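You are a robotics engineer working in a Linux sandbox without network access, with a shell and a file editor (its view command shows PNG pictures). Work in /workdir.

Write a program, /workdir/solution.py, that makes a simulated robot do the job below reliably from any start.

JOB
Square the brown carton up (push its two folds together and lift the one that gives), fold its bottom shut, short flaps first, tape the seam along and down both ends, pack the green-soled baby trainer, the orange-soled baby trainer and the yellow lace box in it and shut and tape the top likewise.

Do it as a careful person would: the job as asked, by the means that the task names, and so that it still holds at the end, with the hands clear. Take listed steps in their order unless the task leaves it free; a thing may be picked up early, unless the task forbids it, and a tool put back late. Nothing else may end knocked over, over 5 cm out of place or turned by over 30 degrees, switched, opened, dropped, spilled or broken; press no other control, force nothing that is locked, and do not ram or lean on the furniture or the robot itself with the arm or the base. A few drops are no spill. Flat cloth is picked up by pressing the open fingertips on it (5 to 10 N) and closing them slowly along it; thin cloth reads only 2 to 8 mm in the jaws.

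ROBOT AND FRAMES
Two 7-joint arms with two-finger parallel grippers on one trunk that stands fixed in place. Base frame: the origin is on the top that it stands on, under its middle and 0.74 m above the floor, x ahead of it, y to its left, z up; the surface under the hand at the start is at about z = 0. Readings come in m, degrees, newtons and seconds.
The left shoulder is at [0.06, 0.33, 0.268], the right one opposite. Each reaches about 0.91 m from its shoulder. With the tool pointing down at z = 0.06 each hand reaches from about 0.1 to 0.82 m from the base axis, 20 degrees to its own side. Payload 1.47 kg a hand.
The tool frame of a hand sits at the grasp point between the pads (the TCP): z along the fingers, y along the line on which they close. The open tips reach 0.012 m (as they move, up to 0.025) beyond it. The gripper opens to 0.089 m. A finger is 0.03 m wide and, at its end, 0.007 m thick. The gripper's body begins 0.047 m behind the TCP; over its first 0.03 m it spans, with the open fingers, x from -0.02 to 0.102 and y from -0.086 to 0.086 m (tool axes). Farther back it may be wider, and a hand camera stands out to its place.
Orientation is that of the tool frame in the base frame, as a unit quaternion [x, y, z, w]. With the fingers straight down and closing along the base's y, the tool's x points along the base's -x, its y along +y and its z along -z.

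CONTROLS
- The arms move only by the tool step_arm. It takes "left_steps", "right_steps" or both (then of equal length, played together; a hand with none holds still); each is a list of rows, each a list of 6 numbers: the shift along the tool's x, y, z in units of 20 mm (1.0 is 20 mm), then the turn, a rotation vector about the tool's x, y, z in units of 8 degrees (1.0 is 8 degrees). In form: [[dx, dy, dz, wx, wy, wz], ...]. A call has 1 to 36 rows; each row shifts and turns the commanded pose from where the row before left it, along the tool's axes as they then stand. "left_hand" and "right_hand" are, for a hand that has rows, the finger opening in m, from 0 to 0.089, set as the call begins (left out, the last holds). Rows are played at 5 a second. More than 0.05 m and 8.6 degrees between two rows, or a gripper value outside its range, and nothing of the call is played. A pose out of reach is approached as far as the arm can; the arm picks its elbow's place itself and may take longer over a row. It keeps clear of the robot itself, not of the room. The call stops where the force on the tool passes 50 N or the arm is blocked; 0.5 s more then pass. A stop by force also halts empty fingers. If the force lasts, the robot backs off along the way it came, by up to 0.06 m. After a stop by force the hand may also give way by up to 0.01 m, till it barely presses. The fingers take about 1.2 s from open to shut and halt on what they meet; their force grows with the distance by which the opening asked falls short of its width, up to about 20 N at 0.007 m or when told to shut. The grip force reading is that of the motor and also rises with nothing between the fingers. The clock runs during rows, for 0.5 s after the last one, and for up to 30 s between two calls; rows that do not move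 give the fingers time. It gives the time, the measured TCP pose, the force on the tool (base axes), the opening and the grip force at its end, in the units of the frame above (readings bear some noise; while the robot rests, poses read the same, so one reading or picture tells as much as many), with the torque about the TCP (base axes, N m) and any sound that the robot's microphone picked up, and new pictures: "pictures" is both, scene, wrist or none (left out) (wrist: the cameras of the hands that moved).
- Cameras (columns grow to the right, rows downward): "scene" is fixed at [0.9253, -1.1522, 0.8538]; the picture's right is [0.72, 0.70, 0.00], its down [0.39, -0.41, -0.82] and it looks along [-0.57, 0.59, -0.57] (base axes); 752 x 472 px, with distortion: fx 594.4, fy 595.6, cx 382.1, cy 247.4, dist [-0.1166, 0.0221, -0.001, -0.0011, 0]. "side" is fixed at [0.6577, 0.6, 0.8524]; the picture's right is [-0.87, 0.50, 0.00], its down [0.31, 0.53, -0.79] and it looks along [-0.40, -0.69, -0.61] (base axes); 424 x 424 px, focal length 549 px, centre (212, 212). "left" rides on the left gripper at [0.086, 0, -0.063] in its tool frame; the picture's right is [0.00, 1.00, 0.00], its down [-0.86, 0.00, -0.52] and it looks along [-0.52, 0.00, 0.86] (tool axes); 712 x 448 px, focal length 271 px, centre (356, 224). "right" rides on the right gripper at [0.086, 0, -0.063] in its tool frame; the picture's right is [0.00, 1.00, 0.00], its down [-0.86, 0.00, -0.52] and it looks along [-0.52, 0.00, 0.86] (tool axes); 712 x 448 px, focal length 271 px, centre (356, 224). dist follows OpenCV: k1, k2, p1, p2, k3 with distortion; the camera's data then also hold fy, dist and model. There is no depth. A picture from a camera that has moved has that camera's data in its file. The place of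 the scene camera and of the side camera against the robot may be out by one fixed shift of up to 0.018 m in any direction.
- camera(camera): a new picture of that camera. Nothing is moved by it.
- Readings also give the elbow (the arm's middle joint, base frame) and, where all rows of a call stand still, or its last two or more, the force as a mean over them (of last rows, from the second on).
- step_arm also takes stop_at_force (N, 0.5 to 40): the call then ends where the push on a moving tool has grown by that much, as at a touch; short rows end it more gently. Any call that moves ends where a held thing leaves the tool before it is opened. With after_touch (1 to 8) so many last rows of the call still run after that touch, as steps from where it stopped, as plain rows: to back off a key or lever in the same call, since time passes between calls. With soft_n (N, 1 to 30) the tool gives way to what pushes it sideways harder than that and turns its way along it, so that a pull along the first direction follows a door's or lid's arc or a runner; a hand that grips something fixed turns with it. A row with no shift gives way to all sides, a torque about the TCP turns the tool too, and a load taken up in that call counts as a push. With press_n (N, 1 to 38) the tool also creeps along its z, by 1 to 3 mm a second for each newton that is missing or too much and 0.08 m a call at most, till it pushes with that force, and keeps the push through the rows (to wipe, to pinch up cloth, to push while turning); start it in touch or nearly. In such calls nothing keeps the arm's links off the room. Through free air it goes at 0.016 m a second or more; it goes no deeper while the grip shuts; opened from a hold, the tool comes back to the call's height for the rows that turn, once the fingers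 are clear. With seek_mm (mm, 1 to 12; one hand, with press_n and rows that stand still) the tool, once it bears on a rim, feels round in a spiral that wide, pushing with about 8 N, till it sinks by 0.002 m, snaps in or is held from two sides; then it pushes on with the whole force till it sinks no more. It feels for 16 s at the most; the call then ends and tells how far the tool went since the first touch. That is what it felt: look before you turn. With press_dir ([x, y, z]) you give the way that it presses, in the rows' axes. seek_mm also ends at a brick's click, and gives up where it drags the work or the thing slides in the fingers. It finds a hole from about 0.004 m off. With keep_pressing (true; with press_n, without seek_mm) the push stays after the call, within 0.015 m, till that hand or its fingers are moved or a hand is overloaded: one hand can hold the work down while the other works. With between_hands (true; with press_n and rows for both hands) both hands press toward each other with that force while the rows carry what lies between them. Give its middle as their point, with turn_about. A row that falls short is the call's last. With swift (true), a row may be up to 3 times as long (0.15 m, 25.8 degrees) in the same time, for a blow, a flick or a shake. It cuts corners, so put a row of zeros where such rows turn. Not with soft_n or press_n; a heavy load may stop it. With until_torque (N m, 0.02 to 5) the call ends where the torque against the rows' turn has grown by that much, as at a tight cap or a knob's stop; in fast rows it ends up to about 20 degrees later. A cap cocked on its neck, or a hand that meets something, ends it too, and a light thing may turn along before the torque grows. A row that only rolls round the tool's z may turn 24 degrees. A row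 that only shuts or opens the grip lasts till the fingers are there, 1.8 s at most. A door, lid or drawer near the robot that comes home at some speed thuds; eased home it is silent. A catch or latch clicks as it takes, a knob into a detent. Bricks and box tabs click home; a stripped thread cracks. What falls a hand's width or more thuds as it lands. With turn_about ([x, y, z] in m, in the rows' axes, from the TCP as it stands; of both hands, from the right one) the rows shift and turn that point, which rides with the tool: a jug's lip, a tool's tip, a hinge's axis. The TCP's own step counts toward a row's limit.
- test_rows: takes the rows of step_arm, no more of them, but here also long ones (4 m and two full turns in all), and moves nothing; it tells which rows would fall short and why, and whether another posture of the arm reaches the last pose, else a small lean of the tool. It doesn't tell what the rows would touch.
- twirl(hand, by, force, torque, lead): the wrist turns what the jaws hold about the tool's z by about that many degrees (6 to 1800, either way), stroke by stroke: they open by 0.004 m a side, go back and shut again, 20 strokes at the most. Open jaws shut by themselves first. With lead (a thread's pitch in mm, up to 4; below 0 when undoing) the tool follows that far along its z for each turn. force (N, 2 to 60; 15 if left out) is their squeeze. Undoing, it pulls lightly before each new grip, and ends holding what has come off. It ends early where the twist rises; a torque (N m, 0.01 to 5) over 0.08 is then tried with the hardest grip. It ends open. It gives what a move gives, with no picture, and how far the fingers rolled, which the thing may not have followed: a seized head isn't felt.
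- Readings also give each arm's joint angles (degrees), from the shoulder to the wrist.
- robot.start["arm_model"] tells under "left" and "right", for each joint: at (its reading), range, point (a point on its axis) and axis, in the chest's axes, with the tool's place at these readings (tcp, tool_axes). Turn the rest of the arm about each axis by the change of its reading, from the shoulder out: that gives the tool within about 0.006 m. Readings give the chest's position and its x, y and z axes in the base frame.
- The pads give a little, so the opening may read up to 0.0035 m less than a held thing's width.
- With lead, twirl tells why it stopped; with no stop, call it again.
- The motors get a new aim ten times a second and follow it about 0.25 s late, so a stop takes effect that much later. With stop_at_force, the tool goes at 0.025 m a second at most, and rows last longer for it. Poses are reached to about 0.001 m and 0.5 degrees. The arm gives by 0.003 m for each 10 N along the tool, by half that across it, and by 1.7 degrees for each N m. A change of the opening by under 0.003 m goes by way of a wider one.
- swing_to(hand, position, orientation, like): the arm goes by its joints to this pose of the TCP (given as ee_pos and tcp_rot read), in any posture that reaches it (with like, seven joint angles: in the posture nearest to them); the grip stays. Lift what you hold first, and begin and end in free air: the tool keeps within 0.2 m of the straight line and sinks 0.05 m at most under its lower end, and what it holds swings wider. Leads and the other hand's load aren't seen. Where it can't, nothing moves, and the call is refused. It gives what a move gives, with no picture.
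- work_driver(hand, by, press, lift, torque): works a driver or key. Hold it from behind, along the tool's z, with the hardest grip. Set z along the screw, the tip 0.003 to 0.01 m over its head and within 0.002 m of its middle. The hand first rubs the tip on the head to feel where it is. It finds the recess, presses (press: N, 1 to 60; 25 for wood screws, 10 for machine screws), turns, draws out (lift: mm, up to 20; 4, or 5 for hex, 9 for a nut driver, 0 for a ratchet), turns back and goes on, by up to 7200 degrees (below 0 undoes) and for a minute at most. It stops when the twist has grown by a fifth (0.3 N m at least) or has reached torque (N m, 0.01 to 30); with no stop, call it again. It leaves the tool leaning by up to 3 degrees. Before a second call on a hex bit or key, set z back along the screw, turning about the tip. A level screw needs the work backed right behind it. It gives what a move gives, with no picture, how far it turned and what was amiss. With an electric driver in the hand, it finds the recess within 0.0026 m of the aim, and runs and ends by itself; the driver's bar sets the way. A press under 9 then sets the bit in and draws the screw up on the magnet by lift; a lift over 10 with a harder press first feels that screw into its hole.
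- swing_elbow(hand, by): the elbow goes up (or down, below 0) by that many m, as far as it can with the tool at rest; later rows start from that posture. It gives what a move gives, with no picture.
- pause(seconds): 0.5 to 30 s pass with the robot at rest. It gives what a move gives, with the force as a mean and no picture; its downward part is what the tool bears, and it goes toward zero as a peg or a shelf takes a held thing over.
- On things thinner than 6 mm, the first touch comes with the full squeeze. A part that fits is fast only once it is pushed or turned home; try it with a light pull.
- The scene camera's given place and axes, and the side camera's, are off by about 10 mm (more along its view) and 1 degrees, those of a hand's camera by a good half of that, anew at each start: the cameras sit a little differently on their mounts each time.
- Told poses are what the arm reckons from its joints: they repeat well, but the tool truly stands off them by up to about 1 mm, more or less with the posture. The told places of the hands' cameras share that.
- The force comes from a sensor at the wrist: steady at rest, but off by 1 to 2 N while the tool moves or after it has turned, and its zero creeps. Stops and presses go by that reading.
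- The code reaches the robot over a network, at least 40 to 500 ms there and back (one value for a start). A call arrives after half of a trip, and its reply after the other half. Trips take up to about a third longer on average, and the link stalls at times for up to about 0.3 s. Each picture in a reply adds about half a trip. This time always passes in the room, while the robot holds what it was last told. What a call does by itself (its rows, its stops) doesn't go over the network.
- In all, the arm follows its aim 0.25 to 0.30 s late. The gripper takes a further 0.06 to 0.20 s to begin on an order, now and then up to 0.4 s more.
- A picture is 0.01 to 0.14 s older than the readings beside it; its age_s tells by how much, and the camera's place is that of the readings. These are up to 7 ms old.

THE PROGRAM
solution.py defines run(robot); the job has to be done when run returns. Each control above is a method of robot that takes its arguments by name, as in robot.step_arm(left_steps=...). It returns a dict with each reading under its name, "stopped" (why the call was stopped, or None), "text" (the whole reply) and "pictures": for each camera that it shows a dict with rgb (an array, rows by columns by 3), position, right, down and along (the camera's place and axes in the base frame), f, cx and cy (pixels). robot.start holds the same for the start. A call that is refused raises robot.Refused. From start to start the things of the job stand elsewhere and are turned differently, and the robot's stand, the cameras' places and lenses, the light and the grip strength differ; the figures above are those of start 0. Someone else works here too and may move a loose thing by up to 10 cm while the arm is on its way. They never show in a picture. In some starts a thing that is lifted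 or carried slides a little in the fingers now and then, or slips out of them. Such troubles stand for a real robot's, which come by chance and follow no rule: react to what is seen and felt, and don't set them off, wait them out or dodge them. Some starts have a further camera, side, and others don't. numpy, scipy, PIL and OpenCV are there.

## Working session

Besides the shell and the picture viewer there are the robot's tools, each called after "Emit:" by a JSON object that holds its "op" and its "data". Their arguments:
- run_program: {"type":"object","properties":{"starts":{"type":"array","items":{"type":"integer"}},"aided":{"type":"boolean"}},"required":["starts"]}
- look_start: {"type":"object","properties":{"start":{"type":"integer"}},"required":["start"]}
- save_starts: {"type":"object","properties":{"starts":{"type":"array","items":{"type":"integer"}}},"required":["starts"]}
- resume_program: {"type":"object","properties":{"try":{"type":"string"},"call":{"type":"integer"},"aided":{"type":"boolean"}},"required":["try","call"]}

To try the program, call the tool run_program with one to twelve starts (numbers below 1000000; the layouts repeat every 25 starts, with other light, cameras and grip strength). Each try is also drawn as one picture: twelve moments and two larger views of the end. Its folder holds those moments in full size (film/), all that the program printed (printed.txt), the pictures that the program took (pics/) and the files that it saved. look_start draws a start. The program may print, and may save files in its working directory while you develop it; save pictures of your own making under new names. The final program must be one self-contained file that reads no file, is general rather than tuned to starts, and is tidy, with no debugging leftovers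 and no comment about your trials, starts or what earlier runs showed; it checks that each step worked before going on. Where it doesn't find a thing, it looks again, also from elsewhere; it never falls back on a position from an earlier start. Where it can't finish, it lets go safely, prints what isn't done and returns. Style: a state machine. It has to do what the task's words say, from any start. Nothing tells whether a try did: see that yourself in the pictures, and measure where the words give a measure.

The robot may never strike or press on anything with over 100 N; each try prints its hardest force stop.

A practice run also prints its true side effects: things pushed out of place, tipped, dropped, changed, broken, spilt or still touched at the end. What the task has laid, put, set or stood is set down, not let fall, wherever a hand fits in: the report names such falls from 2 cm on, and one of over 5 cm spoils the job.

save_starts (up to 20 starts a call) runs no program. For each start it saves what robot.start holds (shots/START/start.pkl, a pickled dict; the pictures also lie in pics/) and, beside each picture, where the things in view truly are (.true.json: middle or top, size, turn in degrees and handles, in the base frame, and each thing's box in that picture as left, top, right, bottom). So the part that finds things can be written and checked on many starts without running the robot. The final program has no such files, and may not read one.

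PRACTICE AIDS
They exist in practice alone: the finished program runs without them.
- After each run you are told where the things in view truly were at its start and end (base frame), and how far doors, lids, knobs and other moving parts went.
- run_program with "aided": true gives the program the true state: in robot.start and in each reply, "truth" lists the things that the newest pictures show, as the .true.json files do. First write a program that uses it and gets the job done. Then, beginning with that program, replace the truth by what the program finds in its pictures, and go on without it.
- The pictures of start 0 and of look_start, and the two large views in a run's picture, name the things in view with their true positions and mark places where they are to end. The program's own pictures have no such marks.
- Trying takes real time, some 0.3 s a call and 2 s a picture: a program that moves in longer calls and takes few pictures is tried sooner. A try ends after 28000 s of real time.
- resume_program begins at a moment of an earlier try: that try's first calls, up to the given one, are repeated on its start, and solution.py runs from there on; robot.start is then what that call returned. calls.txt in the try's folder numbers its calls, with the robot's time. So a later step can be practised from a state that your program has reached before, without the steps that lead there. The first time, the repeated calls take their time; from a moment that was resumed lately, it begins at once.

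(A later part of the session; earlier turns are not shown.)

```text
truly, at the start (base frame, m): brown carton middle [0.2, -0.123, 0.002], turned -103.0 degrees; green-soled baby trainer middle [0.247, 0.282, 0.029], turned 72.0 degrees; brown carton inside top [0.161, -0.113, 0.079], turned -103.0 degrees; orange-soled baby trainer middle [0.245, 0.089, 0.029], turned 127.0 degrees; yellow lace box middle [0.05, 0.116, 0.013], turned 153.0 degrees; leaflet middle [0.496, -0.154, 0.133], turned -97.0 degrees; brown carton left top flap middle [0.286, -0.107, 0.008], turned to 0.0 degrees (shut 90.0, open 0.0); brown carton front top flap middle [0.281, -0.142, 0.002], turned to 0.0 degrees (shut 90.0, open 0.0); notebook middle [0.501, 0.295, 0.007], turned -10.0 degrees; brown carton back top flap middle [0.247, -0.288, 0.011], turned to 0.0 degrees (shut 90.0, open 0.0); brown carton left wall middle [0.208, -0.088, 0.008], turned to 2.0 degrees (shut 90.0, open 0.0); brown carton back wall middle [0.165, -0.268, 0.011], turned to 178.0 degrees (shut 90.0, open 0.0); brown carton left bottom flap middle [0.13, -0.07, 0.008], turned to 0.0 degrees (shut 90.0, open 0.0); brown carton front bottom flap middle [0.118, -0.103, 0.002], turned to 0.0 degrees (shut 90.0, open 0.0); brown carton back bottom flap middle [0.084, -0.249, 0.011], turned to 0.0 degrees (shut 90.0, open 0.0)
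truly, at the end (base frame, m): brown carton middle [0.203, -0.218, 0.122], turned -96.0 degrees; green-soled baby trainer middle [0.311, 0.369, 0.029], turned 90.0 degrees; brown carton inside top [0.279, -0.226, 0.161], turned -96.0 degrees; orange-soled baby trainer middle [0.311, 0.292, 0.029], turned -90.0 degrees; yellow lace box middle [0.33, 0.23, 0.013], turned 156.0 degrees; red tape gun middle [0.223, 0.216, 0.05], turned -136.0 degrees; notebook middle [0.501, 0.295, 0.007], turned -10.0 degrees; brown carton left wall middle [0.291, -0.115, 0.122], turned to 89.6 degrees (shut 90.0, open 0.0); brown carton left bottom flap middle [0.287, -0.153, 0.166], turned to 86.6 degrees (shut 90.0, open 0.0); brown carton left top flap middle [0.291, -0.115, 0.042], turned to -0.0 degrees (shut 90.0, open 0.0)
truly, parts that move: brown carton left top flap turns from 90 (shut) to 0 (open) degrees: 0 at the start, 0 to 0.1 on the way, -0 at the end; brown carton front top flap turns from 90 (shut) to 0 (open) degrees: 0 at the start, -0.5 to 1.2 on the way, 0.2 at the end; brown carton back top flap turns from 90 (shut) to 0 (open) degrees: 0 at the start, 0 to 1.6 on the way, 0.7 at the end; brown carton left wall turns from 90 (shut) to 0 (open) degrees: 2 at the start, 2 to 135 on the way, 89.6 at the end; brown carton back wall turns from 90 (shut) to 0 (open) degrees: 178 at the start, 45 to 178 on the way, 90.4 at the end; brown carton left bottom flap turns from 90 (shut) to 0 (open) degrees: 0 at the start, 0 to 150.4 on the way, 86.6 at the end; brown carton front bottom flap turns from 90 (shut) to 0 (open) degrees: 0 at the start, 0 to 84.7 on the way, 43.1 at the end; brown carton back bottom flap turns from 90 (shut) to 0 (open) degrees: 0 at the start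, 0 to 83.3 on the way, 39.6 at the end
take_gun: a move of the right hand was cut short
hold_flaps: dropped
take_gun: the right arm was stopped on its way
take_gun: the right arm was stopped on its way
hold_flaps: dropped
take_gun: the tape gun is not where it was
take_gun: the tape gun is not where it was
take_gun: the tape gun is not where it was
take_gun: the tape gun is not where it was
Not done: shut and tape its bottom, pack the lace box, pack the orange-soled trainer, pack the green-soled trainer, shut and tape its top

start 56: the program ran to its end; ended at 1263 s after 494 calls; force stops 0; side effects: none; picture: runs/076_start56/film.png
truly, at the start (base frame, m): brown carton middle [0.145, -0.077, 0.002], turned -72.0 degrees; green-soled baby trainer middle [0.171, 0.301, 0.029], turned 4.0 degrees; brown carton inside top [0.107, -0.088, 0.079], turned -72.0 degrees; orange-soled baby trainer middle [0.182, 0.148, 0.029], turned -120.0 degrees; yellow lace box middle [0.037, 0.223, 0.013], turned -134.0 degrees; leaflet middle [0.419, -0.164, 0.133], turned -81.0 degrees; notebook middle [0.501, 0.295, 0.007], turned -10.0 degrees; brown carton front top flap middle [0.225, -0.051, 0.002], turned to 0.0 degrees (shut 90.0, open 0.0); brown carton left top flap middle [0.21, -0.019, 0.008], turned to 0.0 degrees (shut 90.0, open 0.0); brown carton back top flap middle [0.27, -0.194, 0.011], turned to 0.0 degrees (shut 90.0, open 0.0); brown carton right top flap middle [0.277, -0.229, 0.004], turned to -0.0 degrees (shut 90.0, open 0.0); brown carton left wall middle [0.134, -0.043, 0.008], turned to 2.0 degrees (shut 90.0, open 0.0); brown carton back wall middle [0.19, -0.22, 0.011], turned to 178.0 degrees (shut 90.0, open 0.0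)
truly, at the end (base frame, m): brown carton middle [0.189, -0.076, 0.122], turned -89.0 degrees; green-soled baby trainer middle [0.308, 0.373, 0.029], turned 95.0 degrees; brown carton inside top [0.265, -0.075, 0.161], turned -89.0 degrees; orange-soled baby trainer middle [0.308, 0.321, 0.029], turned -81.0 degrees; yellow lace box middle [0.305, 0.17, 0.013], turned -164.0 degrees; brown carton front bottom flap middle [0.215, -0.075, 0.194], turned to 44.8 degrees (shut 90.0, open 0.0); brown carton right bottom flap middle [0.267, -0.148, 0.165], turned to 86.7 degrees (shut 90.0, open 0.0); brown carton back bottom flap middle [0.317, -0.074, 0.196], turned to 42.1 degrees (shut 90.0, open 0.0); brown carton right wall middle [0.267, -0.187, 0.122], turned to 89.8 degrees (shut 90.0, open 0.0); brown carton left bottom flap middle [0.264, -0.001, 0.166], turned to 86.6 degrees (shut 90.0, open 0.0); red tape gun middle [0.289, 0.278, 0.072], turned -86.0 degrees; brown carton back wall middle [0.342, -0.074, 0.122], turned to 90.2 degrees (shut 90.0, open 0.0); brown carton left wall middle [0.264, 0.037, 0.122], turned to 89.8 degrees (shut 90.0, open 0.0); brown carton front top flap middle [0.189, -0.076, 0.038], turned to 0.6 degrees (shut 90.0, open 0.0); brown carton right top flap middle [0.267, -0.187, 0.042], turned to 0.0 degrees (shut 90.0, open 0.0); notebook middle [0.501, 0.295, 0.007], turned -10.0 degrees
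truly, parts that move: brown carton front top flap turns from 90 (shut) to 0 (open) degrees: 0 at the start, -0.5 to 1.1 on the way, 0.6 at the end; brown carton left top flap turns from 90 (shut) to 0 (open) degrees: 0 at the start, 0 to 1.4 on the way, 1.4 at the end; brown carton back top flap turns from 90 (shut) to 0 (open) degrees: 0 at the start, 0 to 4 on the way, 1 at the end; brown carton right top flap turns from 90 (shut) to 0 (open) degrees: -0 at the start, -0 to -0 on the way, 0 at the end; brown carton left wall turns from 90 (shut) to 0 (open) degrees: 2 at the start, 2 to 135 on the way, 89.8 at the end; brown carton back wall turns from 90 (shut) to 0 (open) degrees: 178 at the start, 45 to 178 on the way, 90.2 at the end; brown carton right wall turns from 90 (shut) to 0 (open) degrees: 2 at the start, 2 to 135 on the way, 89.8 at the end; brown carton right bottom flap turns from 90 (shut) to 0 (open) degrees: -0 at the start, -0 to 152.1 on the way, 86.7 at the end
clear_bench: the green-soled trainer is not where it was
hold_flaps: dropped
put_upright: no hand gets at the green-soled trainer
survey: the orange-soled trainer is nowhere to be seen
survey: the orange-soled trainer is nowhere to be seen
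survey: the orange-soled trainer is nowhere to be seen
survey: the orange-soled trainer is nowhere to be seen
Not done: shut and tape its bottom, pack the lace box, pack the orange-soled trainer, pack the green-soled trainer, shut and tape its top

start 58: the program ran to its end; ended at 1059 s after 435 calls; force stops 0; side effects: none; picture: runs/076_start58/film.png
truly, at the start (base frame, m): brown carton middle [0.126, -0.145, 0.002], turned -90.0 degrees; green-soled baby trainer middle [0.273, 0.218, 0.029], turned 112.0 degrees; brown carton inside top [0.086, -0.145, 0.079], turned -90.0 degrees; orange-soled baby trainer middle [0.141, 0.178, 0.029], turned 8.0 degrees; yellow lace box middle [0.048, 0.157, 0.013], turned -70.0 degrees; leaflet middle [0.485, -0.22, 0.133], turned -90.0 degrees; brown carton back top flap middle [0.21, -0.295, 0.011], turned to 0.0 degrees (shut 90.0, open 0.0); brown carton front top flap middle [0.21, -0.145, 0.002], turned to 0.0 degrees (shut 90.0, open 0.0); notebook middle [0.501, 0.245, 0.007], turned -10.0 degrees; brown carton left top flap middle [0.206, -0.11, 0.008], turned to 0.0 degrees (shut 90.0, open 0.0); brown carton back wall middle [0.126, -0.295, 0.011], turned to 178.0 degrees (shut 90.0, open 0.0); brown carton left wall middle [0.126, -0.11, 0.008], turned to 2.0 degrees (shut 90.0, open 0.0)
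truly, at the end (base frame, m): brown carton middle [0.198, -0.149, 0.122], turned -85.0 degrees; green-soled baby trainer middle [0.313, 0.369, 0.029], turned 90.0 degrees; orange-soled baby trainer middle [0.322, 0.283, 0.029], turned -98.0 degrees; yellow lace box middle [0.366, 0.198, 0.013], turned 178.0 degrees; brown carton front bottom flap middle [0.225, -0.146, 0.194], turned to 45.0 degrees (shut 90.0, open 0.0); brown carton left bottom flap middle [0.267, -0.072, 0.164], turned to 88.6 degrees (shut 90.0, open 0.0); brown carton back bottom flap middle [0.325, -0.144, 0.195], turned to 44.3 degrees (shut 90.0, open 0.0); brown carton right bottom flap middle [0.282, -0.219, 0.164], turned to 88.6 degrees (shut 90.0, open 0.0); brown carton left wall middle [0.265, -0.034, 0.122], turned to 87.4 degrees (shut 90.0, open 0.0); brown carton right wall middle [0.284, -0.257, 0.122], turned to 87.4 degrees (shut 90.0, open 0.0); brown carton back wall middle [0.351, -0.142, 0.122], turned to 92.6 degrees (shut 90.0, open 0.0); brown carton front top flap middle [0.198, -0.149, 0.038], turned to 0.8 degrees (shut 90.0, open 0.0); red tape gun middle [0.192, 0.324, 0.029], turned -78.0 degrees; brown carton left top flap middle [0.265, -0.034, 0.042], turned to -0.2 degrees (shut 90.0, open 0.0); brown carton back top flap middle [0.351, -0.142, 0.038], turned to 0.7 degrees (shut 90.0, open 0.0); notebook middle [0.501, 0.245, 0.007], turned -10.0 degrees
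truly, parts that move: brown carton back top flap turns from 90 (shut) to 0 (open) degrees: 0 at the start, 0 to 4.4 on the way, 0.7 at the end; brown carton front top flap turns from 90 (shut) to 0 (open) degrees: 0 at the start, -0.4 to 1.3 on the way, 0.8 at the end; brown carton left top flap turns from 90 (shut) to 0 (open) degrees: 0 at the start, -0.2 to 0.4 on the way, -0.2 at the end; brown carton back wall turns from 90 (shut) to 0 (open) degrees: 178 at the start, 45 to 178 on the way, 92.6 at the end; brown carton left wall turns from 90 (shut) to 0 (open) degrees: 2 at the start, 2 to 135 on the way, 87.4 at the end; brown carton back bottom flap turns from 90 (shut) to 0 (open) degrees: 0 at the start, 0 to 83.6 on the way, 44.3 at the end; brown carton left bottom flap turns from 90 (shut) to 0 (open) degrees: 0 at the start, 0 to 150.8 on the way, 88.6 at the end; brown carton front bottom flap turns from 90 (shut) to 0 (open) degrees: 0 at the start, 0 to 85.2 on the way, 45 at the end
hold_flaps: dropped
survey: the tape gun is nowhere to be seen
put_upright: there is no room for the tape gun
put_upright: there is no room for the tape gun
put_upright: there is no room for the tape gun
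put_upright: there is no room for the tape gun
Not done: shut and tape its bottom, pack the lace box, pack the orange-soled trainer, pack the green-soled trainer, shut and tape its top

start 59: the program ran to its end; ended at 599 s after 338 calls; force stops 0; side effects: none; picture: runs/076_start59/film.png
truly, at the start (base frame, m): brown carton middle [0.239, -0.058, 0.002], turned -88.0 degrees; green-soled baby trainer middle [0.224, 0.294, 0.029], turned -66.0 degrees; brown carton inside top [0.199, -0.059, 0.079], turned -88.0 degrees; orange-soled baby trainer middle [0.247, 0.154, 0.029], turned 67.0 degrees; yellow lace box middle [0.06, 0.138, 0.013], turned -124.0 degrees; leaflet middle [0.474, -0.144, 0.133], turned -93.0 degrees; brown carton left top flap middle [0.318, -0.021, 0.008], turned to 0.0 degrees (shut 90.0, open 0.0); brown carton front top flap middle [0.322, -0.056, 0.002], turned to 0.0 degrees (shut 90.0, open 0.0); notebook middle [0.501, 0.295, 0.007], turned -10.0 degrees; brown carton back top flap middle [0.327, -0.206, 0.011], turned to 0.0 degrees (shut 90.0, open 0.0); brown carton left wall middle [0.238, -0.023, 0.008], turned to 2.0 degrees (shut 90.0, open 0.0); brown carton right top flap middle [0.324, -0.241, 0.004], turned to -0.0 degrees (shut 90.0, open 0.0); brown carton back wall middle [0.243, -0.208, 0.011], turned to 178.0 degrees (shut 90.0, open 0.0); brown carton right wall middle [0.244, -0.243, 0.004], turned to 2.0 degrees (shut 90.0, open 0.0); brown carton left bottom flap middle [0.158, -0.025, 0.008], turned to 0.0 degrees (shut 90.0, open 0.0); brown carton front bottom flap middle [0.155, -0.061, 0.002], turned to 0.0 degrees (shut 90.0, open 0.0)
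truly, at the end (base frame, m): brown carton middle [0.196, -0.108, 0.122], turned -86.0 degrees; green-soled baby trainer middle [0.312, 0.369, 0.029], turned 107.0 degrees; brown carton inside top [0.272, -0.103, 0.161], turned -86.0 degrees; orange-soled baby trainer middle [0.305, 0.284, 0.029], turned -105.0 degrees; yellow lace box middle [0.321, 0.19, 0.013], turned -180.0 degrees; red tape gun middle [0.161, 0.273, 0.029], turned -104.0 degrees; notebook middle [0.501, 0.295, 0.007], turned -10.0 degrees; brown carton left wall middle [0.264, 0.007, 0.122], turned to 88.1 degrees (shut 90.0, open 0.0); pen pot middle [0.501, -0.635, 0.049], turned -90.0 degrees; brown carton left bottom flap middle [0.266, -0.032, 0.164], turned to 88.2 degrees (shut 90.0, open 0.0); brown carton right wall middle [0.281, -0.216, 0.122], turned to 88.1 degrees (shut 90.0, open 0.0)
truly, parts that move: brown carton left top flap turns from 90 (shut) to 0 (open) degrees: 0 at the start, 0 to 0.4 on the way, 0.4 at the end; brown carton front top flap turns from 90 (shut) to 0 (open) degrees: 0 at the start, -0.4 to 1.2 on the way, 0.3 at the end; brown carton back top flap turns from 90 (shut) to 0 (open) degrees: 0 at the start, 0 to 2.2 on the way, 0.8 at the end; brown carton left wall turns from 90 (shut) to 0 (open) degrees: 2 at the start, 2 to 135 on the way, 88.1 at the end; brown carton right top flap turns from 90 (shut) to 0 (open) degrees: -0 at the start, -0 to -0 on the way, -0 at the end; brown carton back wall turns from 90 (shut) to 0 (open) degrees: 178 at the start, 45 to 178 on the way, 91.9 at the end; brown carton right wall turns from 90 (shut) to 0 (open) degrees: 2 at the start, 2 to 135 on the way, 88.1 at the end; brown carton left bottom flap turns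 from 90 (shut) to 0 (open) degrees: 0 at the start, 0 to 151.3 on the way, 88.2 at the end
hold_flaps: dropped
take_gun: there is no room for the tape gun
take_gun: there is no room for the tape gun
take_gun: there is no room for the tape gun
take_gun: there is no room for the tape gun
Not done: shut and tape its bottom, pack the lace box, pack the orange-soled trainer, pack the green-soled trainer, shut and tape its top

start 60: the program ran to its end; ended at 721 s after 346 calls; force stops 0; side effects: none; picture: runs/076_start60/film.png
truly, at the start (base frame, m): brown carton middle [0.126, -0.095, 0.002], turned -90.0 degrees; green-soled baby trainer middle [0.217, 0.262, 0.029], turned 63.0 degrees; brown carton inside top [0.086, -0.095, 0.079], turned -90.0 degrees; orange-soled baby trainer middle [0.234, 0.115, 0.029], turned 87.0 degrees; yellow lace box middle [0.059, 0.221, 0.013], turned -113.0 degrees; leaflet middle [0.485, -0.17, 0.133], turned -90.0 degrees; notebook middle [0.501, 0.295, 0.007], turned -10.0 degrees; brown carton left top flap middle [0.206, -0.06, 0.008], turned to 0.0 degrees (shut 90.0, open 0.0); brown carton front top flap middle [0.21, -0.095, 0.002], turned to 0.0 degrees (shut 90.0, open 0.0); brown carton back top flap middle [0.21, -0.245, 0.011], turned to 0.0 degrees (shut 90.0, open 0.0); brown carton right top flap middle [0.206, -0.28, 0.004], turned to -0.0 degrees (shut 90.0, open 0.0); brown carton left wall middle [0.126, -0.06, 0.008], turned to 2.0 degrees (shut 90.0, open 0.0)
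truly, at the end (base frame, m): brown carton middle [0.19, -0.135, 0.122], turned -86.0 degrees; green-soled baby trainer middle [0.19, 0.311, 0.019], turned 158.0 degrees; brown carton inside top [0.267, -0.13, 0.161], turned -86.0 degrees; orange-soled baby trainer middle [0.315, 0.281, 0.029], turned -90.0 degrees; yellow lace box middle [0.319, 0.203, 0.013], turned 0.0 degrees; red tape gun middle [0.225, 0.153, 0.038], turned -13.0 degrees; notebook middle [0.501, 0.295, 0.007], turned -10.0 degrees; pen pot middle [0.501, -0.635, 0.049], turned -90.0 degrees; brown carton right wall middle [0.275, -0.244, 0.122], turned to 88.1 degrees (shut 90.0, open 0.0); brown carton right bottom flap middle [0.273, -0.206, 0.164], turned to 88.2 degrees (shut 90.0, open 0.0); brown carton left wall middle [0.26, -0.021, 0.122], turned to 88.1 degrees (shut 90.0, open 0.0)
truly, parts that move: brown carton left top flap turns from 90 (shut) to 0 (open) degrees: 0 at the start, 0 to 0.4 on the way, 0.2 at the end; brown carton front top flap turns from 90 (shut) to 0 (open) degrees: 0 at the start, -0.5 to 1.1 on the way, 0.6 at the end; brown carton back top flap turns from 90 (shut) to 0 (open) degrees: 0 at the start, 0 to 2.2 on the way, 0.5 at the end; brown carton right top flap turns from 90 (shut) to 0 (open) degrees: -0 at the start, -0.1 to -0 on the way, -0 at the end; brown carton left wall turns from 90 (shut) to 0 (open) degrees: 2 at the start, 2 to 135 on the way, 88.1 at the end; brown carton right wall turns from 90 (shut) to 0 (open) degrees: 2 at the start, 2 to 135 on the way, 88.1 at the end; brown carton back wall turns from 90 (shut) to 0 (open) degrees: 178 at the start, 45 to 178 on the way, 91.9 at the end; brown carton back bottom flap turns from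 90 (shut) to 0 (open) degrees: 0 at the start, 0 to 83.5 on the way, 43.3 at the end
hold_flaps: dropped
put_upright: there is no room for the green-soled trainer
put_upright: there is no room for the green-soled trainer
put_upright: there is no room for the green-soled trainer
put_upright: there is no room for the green-soled trainer
Not done: shut and tape its bottom, pack the lace box, pack the orange-soled trainer, pack the green-soled trainer, shut and tape its top

start 61: the program ran to its end; ended at 1098 s after 546 calls; force stops 1, the hardest at 57 N; side effects: pk gun on the floor; picture: runs/076_start61/film.png
truly, at the start (base frame, m): brown carton middle [0.217, -0.229, 0.002], turned -87.0 degrees; green-soled baby trainer middle [0.22, 0.189, 0.029], turned -11.0 degrees; brown carton inside top [0.177, -0.231, 0.079], turned -87.0 degrees; orange-soled baby trainer middle [0.158, -0.027, 0.029], turned -89.0 degrees; yellow lace box middle [0.109, 0.213, 0.013], turned -54.0 degrees; leaflet middle [0.44, -0.206, 0.133], turned -88.0 degrees; brown carton back top flap middle [0.309, -0.374, 0.011], turned to 0.0 degrees (shut 90.0, open 0.0); brown carton back wall middle [0.225, -0.379, 0.011], turned to 178.0 degrees (shut 90.0, open 0.0); brown carton front top flap middle [0.3, -0.224, 0.002], turned to 0.0 degrees (shut 90.0, open 0.0); brown carton left top flap middle [0.295, -0.19, 0.008], turned to 0.0 degrees (shut 90.0, open 0.0); brown carton back bottom flap middle [0.141, -0.383, 0.011], turned to 0.0 degrees (shut 90.0, open 0.0); red tape gun middle [0.14, -0.569, 0.029], turned -1.0 degrees; brown carton left wall middle [0.215, -0.194, 0.008], turned to 2.0 degrees (shut 90.0, open 0.0); notebook middle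 [0.501, 0.195, 0.007], turned -10.0 degrees; brown carton front bottom flap middle [0.133, -0.234, 0.002], turned to 0.0 degrees (shut 90.0, open 0.0); brown carton left bottom flap middle [0.135, -0.198, 0.008], turned to 0.0 degrees (shut 90.0, open 0.0)
truly, at the end (base frame, m): brown carton middle [0.2, -0.083, 0.122], turned -95.0 degrees; green-soled baby trainer middle [0.313, 0.35, 0.029], turned 83.0 degrees; brown carton inside top [0.276, -0.09, 0.161], turned -95.0 degrees; orange-soled baby trainer middle [0.307, 0.251, 0.029], turned -91.0 degrees; yellow lace box middle [0.32, 0.17, 0.013], turned 0.0 degrees; brown carton front bottom flap middle [0.226, -0.086, 0.195], turned to 43.3 degrees (shut 90.0, open 0.0); brown carton right bottom flap middle [0.27, -0.164, 0.166], turned to 86.5 degrees (shut 90.0, open 0.0); brown carton back bottom flap middle [0.327, -0.096, 0.195], turned to 43.5 degrees (shut 90.0, open 0.0); brown carton right wall middle [0.267, -0.202, 0.122], turned to 89.7 degrees (shut 90.0, open 0.0); brown carton left bottom flap middle [0.283, -0.017, 0.165], turned to 87.4 degrees (shut 90.0, open 0.0); brown carton back wall middle [0.353, -0.098, 0.122], turned to 90.3 degrees (shut 90.0, open 0.0); brown carton left wall middle [0.287, 0.021, 0.122], turned to 89.7 degrees (shut 90.0, open 0.0); brown carton front top flap middle [0.2, -0.083, 0.038], turned to -0.3 degrees (shut 90.0, open 0.0); brown carton right top flap middle [0.266, -0.202, 0.042], turned to -0.1 degrees (shut 90.0, open 0.0); brown carton left top flap middle [0.287, 0.02, 0.042], turned to 0.2 degrees (shut 90.0, open 0.0); brown carton back top flap middle [0.352, -0.098, 0.038], turned to 1.4 degrees (shut 90.0, open 0.0)
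truly, parts that move: brown carton back top flap turns from 90 (shut) to 0 (open) degrees: 0 at the start, 0 to 4 on the way, 1.4 at the end; brown carton back wall turns from 90 (shut) to 0 (open) degrees: 178 at the start, 45 to 178 on the way, 90.3 at the end; brown carton front top flap turns from 90 (shut) to 0 (open) degrees: 0 at the start, -1.4 to 1.1 on the way, -0.3 at the end; brown carton left top flap turns from 90 (shut) to 0 (open) degrees: 0 at the start, 0 to 0.4 on the way, 0.2 at the end; brown carton back bottom flap turns from 90 (shut) to 0 (open) degrees: 0 at the start, 0 to 83.5 on the way, 43.5 at the end; brown carton left wall turns from 90 (shut) to 0 (open) degrees: 2 at the start, 2 to 135 on the way, 89.7 at the end; brown carton front bottom flap turns from 90 (shut) to 0 (open) degrees: 0 at the start, 0 to 84.7 on the way, 43.3 at the end; brown carton left bottom flap turns from 90 (shut) to 0 (open) degrees: 0 at the start, 0 to 154.7 on the way, 87.4 at the end
square_up: a move of the left and right hand was cut short
clear_bench: the right arm was stopped on its way
hold_flaps: dropped
survey: the tape gun is nowhere to be seen
survey: the tape gun is nowhere to be seen
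survey: the tape gun is nowhere to be seen
survey: the tape gun is nowhere to be seen
Not done: shut and tape its bottom, pack the lace box, pack the orange-soled trainer, pack the green-soled trainer, shut and tape its top

start 63: the program ran to its end; ended at 1401 s after 737 calls; force stops 0; side effects: none; picture: runs/076_start63/film.png
truly, at the start (base frame, m): brown carton middle [0.181, -0.176, 0.002], turned -77.0 degrees; green-soled baby trainer middle [0.29, 0.07, 0.029], turned -172.0 degrees; brown carton inside top [0.142, -0.185, 0.079], turned -77.0 degrees; orange-soled baby trainer middle [0.252, 0.193, 0.029], turned 89.0 degrees; yellow lace box middle [0.117, 0.047, 0.013], turned -179.0 degrees; leaflet middle [0.482, -0.192, 0.133], turned -90.0 degrees; notebook middle [0.501, 0.195, 0.007], turned -10.0 degrees; brown carton right top flap middle [0.3, -0.338, 0.004], turned to -0.0 degrees (shut 90.0, open 0.0); brown carton back top flap middle [0.296, -0.303, 0.011], turned to 0.0 degrees (shut 90.0, open 0.0); brown carton left top flap middle [0.251, -0.124, 0.008], turned to 0.0 degrees (shut 90.0, open 0.0); brown carton right wall middle [0.222, -0.356, 0.004], turned to 2.0 degrees (shut 90.0, open 0.0); brown carton front top flap middle [0.262, -0.157, 0.002], turned to 0.0 degrees (shut 90.0, open 0.0); brown carton back wall middle [0.214, -0.322, 0.011], turned to 178.0 degrees (shut 90.0, open 0.0); red tape gun middle [0.263, -0.641, 0.029], turned 3.0 degrees; brown carton left wall middle [0.173, -0.141, 0.008], turned to 2.0 degrees (shut 90.0, open 0.0); brown carton right bottom flap middle [0.144, -0.374, 0.004], turned to -0.0 degrees (shut 90.0, open 0.0)
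truly, at the end (base frame, m): brown carton middle [0.346, -0.033, 0.047], turned -90.0 degrees; green-soled baby trainer middle [0.315, 0.267, 0.029], turned 103.0 degrees; brown carton inside top [0.27, -0.033, 0.008], turned -90.0 degrees; orange-soled baby trainer middle [0.307, 0.342, 0.029], turned -91.0 degrees; yellow lace box middle [0.582, 0.361, 0.013], turned -104.0 degrees; brown carton right top flap middle [0.27, -0.146, 0.127], turned to 0.2 degrees (shut 90.0, open 0.0); brown carton left top flap middle [0.269, 0.077, 0.127], turned to 1.0 degrees (shut 90.0, open 0.0); brown carton back top flap middle [0.193, -0.036, 0.131], turned to 1.2 degrees (shut 90.0, open 0.0); brown carton front top flap middle [0.346, -0.033, 0.131], turned to 0.5 degrees (shut 90.0, open 0.0); brown carton left wall middle [0.269, 0.077, 0.047], turned to 88.7 degrees (shut 90.0, open 0.0); brown carton right wall middle [0.27, -0.146, 0.047], turned to 88.7 degrees (shut 90.0, open 0.0); brown carton back wall middle [0.193, -0.036, 0.047], turned to 91.3 degrees (shut 90.0, open 0.0); leaflet middle [0.482, -0.192, 0.133], turned -90.0 degrees; brown carton left bottom flap middle [0.27, 0.039, 0.006], turned to 89.9 degrees (shut 90.0, open 0.0); brown carton right bottom flap middle [0.269, -0.108, 0.006], turned to 89.9 degrees (shut 90.0, open 0.0); brown carton back bottom flap middle [0.231, -0.036, 0.002], turned to 90.2 degrees (shut 90.0, open 0.0)
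truly, parts that move: brown carton right top flap turns from 90 (shut) to 0 (open) degrees: -0 at the start, -0 to 0.2 on the way, 0.2 at the end; brown carton back top flap turns from 90 (shut) to 0 (open) degrees: 0 at the start, 0 to 3.2 on the way, 1.2 at the end; brown carton left top flap turns from 90 (shut) to 0 (open) degrees: 0 at the start, 0 to 1.1 on the way, 1 at the end; brown carton right wall turns from 90 (shut) to 0 (open) degrees: 2 at the start, 2 to 135 on the way, 88.7 at the end; brown carton front top flap turns from 90 (shut) to 0 (open) degrees: 0 at the start, -1.8 to 1.4 on the way, 0.5 at the end; brown carton back wall turns from 90 (shut) to 0 (open) degrees: 178 at the start, 45 to 178 on the way, 91.3 at the end; brown carton left wall turns from 90 (shut) to 0 (open) degrees: 2 at the start, 2 to 135 on the way, 88.7 at the end; brown carton right bottom flap turns from 90 (shut) to 0 (open) degrees: -0 at the start, -0 to 149.8 on the way, 89.9 at the end
clear_bench: the right arm was stopped on its way
clear_bench: a move of the right hand was cut short
hold_flaps: dropped
tape_first_end: dropped
free_hands: the tape gun is not where it was
pack: no hand gets at the lace box
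pack: no hand gets at the lace box
pack: no hand gets at the lace box
pack: no hand gets at the lace box
Not done: pack the lace box, pack the orange-soled trainer, pack the green-soled trainer, shut and tape its top

start 64: the program ran to its end; ended at 874 s after 385 calls; force stops 0; side effects: none; picture: runs/076_start64/film.png
truly, at the start (base frame, m): brown carton middle [0.126, -0.095, 0.002], turned -90.0 degrees; green-soled baby trainer middle [0.251, 0.258, 0.029], turned -171.0 degrees; brown carton inside top [0.086, -0.095, 0.079], turned -90.0 degrees; orange-soled baby trainer middle [0.206, 0.11, 0.029], turned -86.0 degrees; yellow lace box middle [0.071, 0.173, 0.013], turned -46.0 degrees; leaflet middle [0.485, -0.17, 0.133], turned -90.0 degrees; notebook middle [0.501, 0.295, 0.007], turned -10.0 degrees; brown carton front top flap middle [0.21, -0.095, 0.002], turned to 0.0 degrees (shut 90.0, open 0.0); brown carton left top flap middle [0.206, -0.06, 0.008], turned to 0.0 degrees (shut 90.0, open 0.0); brown carton back top flap middle [0.21, -0.245, 0.011], turned to 0.0 degrees (shut 90.0, open 0.0); brown carton right top flap middle [0.206, -0.28, 0.004], turned to -0.0 degrees (shut 90.0, open 0.0); brown carton left wall middle [0.126, -0.06, 0.008], turned to 2.0 degrees (shut 90.0, open 0.0); brown carton back wall middle [0.126, -0.245, 0.011], turned to 178.0 degrees (shut 90.0, open 0.0)
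truly, at the end (base frame, m): brown carton middle [0.209, 0.06, 0.122], turned -88.0 degrees; green-soled baby trainer middle [0.31, 0.369, 0.029], turned 104.0 degrees; brown carton inside top [0.286, 0.063, 0.161], turned -88.0 degrees; orange-soled baby trainer middle [0.305, 0.271, 0.029], turned -91.0 degrees; yellow lace box middle [0.32, 0.192, 0.013], turned 179.0 degrees; brown carton left bottom flap middle [0.282, 0.133, 0.164], turned to 89.5 degrees (shut 90.0, open 0.0); brown carton left wall middle [0.283, 0.171, 0.122], turned to 87.4 degrees (shut 90.0, open 0.0); brown carton front bottom flap middle [0.236, 0.061, 0.194], turned to 45.1 degrees (shut 90.0, open 0.0); brown carton right bottom flap middle [0.29, -0.014, 0.164], turned to 89.4 degrees (shut 90.0, open 0.0); brown carton right wall middle [0.29, -0.052, 0.122], turned to 87.4 degrees (shut 90.0, open 0.0); brown carton back bottom flap middle [0.336, 0.058, 0.194], turned to 44.8 degrees (shut 90.0, open 0.0); brown carton left top flap middle [0.283, 0.171, 0.042], turned to 0.1 degrees (shut 90.0, open 0.0); brown carton back wall middle [0.363, 0.058, 0.122], turned to 92.6 degrees (shut 90.0, open 0.0); brown carton right top flap middle [0.289, -0.052, 0.042], turned to -0.0 degrees (shut 90.0, open 0.0); notebook middle [0.501, 0.295, 0.007], turned -10.0 degrees; brown carton front top flap middle [0.21, 0.06, 0.038], turned to 0.4 degrees (shut 90.0, open 0.0)
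truly, parts that move: brown carton front top flap turns from 90 (shut) to 0 (open) degrees: 0 at the start, -0.6 to 1.1 on the way, 0.4 at the end; brown carton left top flap turns from 90 (shut) to 0 (open) degrees: 0 at the start, 0 to 0.1 on the way, 0.1 at the end; brown carton back top flap turns from 90 (shut) to 0 (open) degrees: 0 at the start, 0 to 3.3 on the way, 1.4 at the end; brown carton right top flap turns from 90 (shut) to 0 (open) degrees: -0 at the start, -0 to -0 on the way, -0 at the end; brown carton left wall turns from 90 (shut) to 0 (open) degrees: 2 at the start, 2 to 135 on the way, 87.4 at the end; brown carton back wall turns from 90 (shut) to 0 (open) degrees: 178 at the start, 45 to 178 on the way, 92.6 at the end; brown carton right wall turns from 90 (shut) to 0 (open) degrees: 2 at the start, 2 to 135 on the way, 87.4 at the end; brown carton back bottom flap turns from 90 (shut) to 0 (open) degrees: 0 at the start, 0 to 84.4 on the way, 44.8 at the end
hold_flaps: dropped
survey: the tape gun is nowhere to be seen
survey: the tape gun is nowhere to be seen
survey: the tape gun is nowhere to be seen
survey: the tape gun is nowhere to be seen
Not done: shut and tape its bottom, pack the lace box, pack the orange-soled trainer, pack the green-soled trainer, shut and tape its top

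start 65: the program ran to its end; ended at 990 s after 455 calls; force stops 0; side effects: none; picture: runs/076_start65/film.png
truly, at the start (base frame, m): brown carton middle [0.155, -0.128, 0.002], turned -122.0 degrees; green-soled baby trainer middle [0.275, 0.224, 0.029], turned -73.0 degrees; brown carton inside top [0.121, -0.107, 0.079], turned -122.0 degrees; orange-soled baby trainer middle [0.239, 0.074, 0.029], turned 75.0 degrees; yellow lace box middle [0.077, 0.146, 0.013], turned -162.0 degrees; leaflet middle [0.508, -0.22, 0.133], turned -88.0 degrees; brown carton left top flap middle [0.241, -0.14, 0.008], turned to 0.0 degrees (shut 90.0, open 0.0); brown carton front top flap middle [0.226, -0.172, 0.002], turned to 0.0 degrees (shut 90.0, open 0.0); brown carton left wall middle [0.173, -0.098, 0.008], turned to 2.0 degrees (shut 90.0, open 0.0); brown carton back top flap middle [0.147, -0.299, 0.011], turned to 0.0 degrees (shut 90.0, open 0.0); notebook middle [0.501, 0.295, 0.007], turned -10.0 degrees; red tape gun middle [0.219, -0.536, 0.029], turned 35.0 degrees; brown carton back wall middle [0.076, -0.255, 0.011], turned to 178.0 degrees (shut 90.0, open 0.0); brown carton left bottom flap middle [0.105, -0.056, 0.008], turned to 0.0 degrees (shut 90.0, open 0.0); brown carton front bottom flap middle [0.084, -0.084, 0.002], turned to 0.0 degrees (shut 90.0, open 0.0)
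truly, at the end (base frame, m): brown carton middle [0.191, -0.026, 0.122], turned -86.0 degrees; green-soled baby trainer middle [0.316, 0.377, 0.029], turned 93.0 degrees; brown carton inside top [0.267, -0.02, 0.161], turned -86.0 degrees; orange-soled baby trainer middle [0.313, 0.315, 0.029], turned -105.0 degrees; yellow lace box middle [0.359, 0.211, 0.013], turned -18.0 degrees; brown carton left wall middle [0.259, 0.092, 0.122], turned to 89.9 degrees (shut 90.0, open 0.0); brown carton left bottom flap middle [0.262, 0.054, 0.165], turned to 87.2 degrees (shut 90.0, open 0.0); red tape gun middle [0.168, 0.283, 0.029], turned -100.0 degrees; notebook middle [0.501, 0.295, 0.007], turned -10.0 degrees; brown carton back bottom flap middle [0.314, -0.017, 0.19], turned to 53.3 degrees (shut 90.0, open 0.0); brown carton front bottom flap middle [0.221, -0.023, 0.19], turned to 53.2 degrees (shut 90.0, open 0.0); pen pot middle [0.501, -0.635, 0.049], turned -90.0 degrees; brown carton back wall middle [0.344, -0.014, 0.122], turned to 90.1 degrees (shut 90.0, open 0.0)
truly, parts that move: brown carton left top flap turns from 90 (shut) to 0 (open) degrees: 0 at the start, -0.3 to 0.9 on the way, -0.3 at the end; brown carton front top flap turns from 90 (shut) to 0 (open) degrees: 0 at the start, -0.8 to 1.1 on the way, 0.8 at the end; brown carton left wall turns from 90 (shut) to 0 (open) degrees: 2 at the start, 2 to 135 on the way, 89.9 at the end; brown carton back top flap turns from 90 (shut) to 0 (open) degrees: 0 at the start, 0 to 3.4 on the way, 0.4 at the end; brown carton back wall turns from 90 (shut) to 0 (open) degrees: 178 at the start, 45 to 178 on the way, 90.1 at the end; brown carton left bottom flap turns from 90 (shut) to 0 (open) degrees: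 0 at the start, 0 to 151.5 on the way, 87.2 at the end; brown carton front bottom flap turns from 90 (shut) to 0 (open) degrees: 0 at the start, 0 to 90.3 on the way, 53.2 at the end; brown carton back bottom flap turns from 90 (shut) to 0 (open) degrees: 0 at the start, 0 to 90.3 on the way, 53.3 at the end
hold_flaps: dropped
tape_first_end: dropped
take_gun: there is no room for the tape gun
take_gun: there is no room for the tape gun
take_gun: there is no room for the tape gun
take_gun: there is no room for the tape gun
Not done: shut and tape its bottom, pack the lace box, pack the orange-soled trainer, pack the green-soled trainer, shut and tape its top
```

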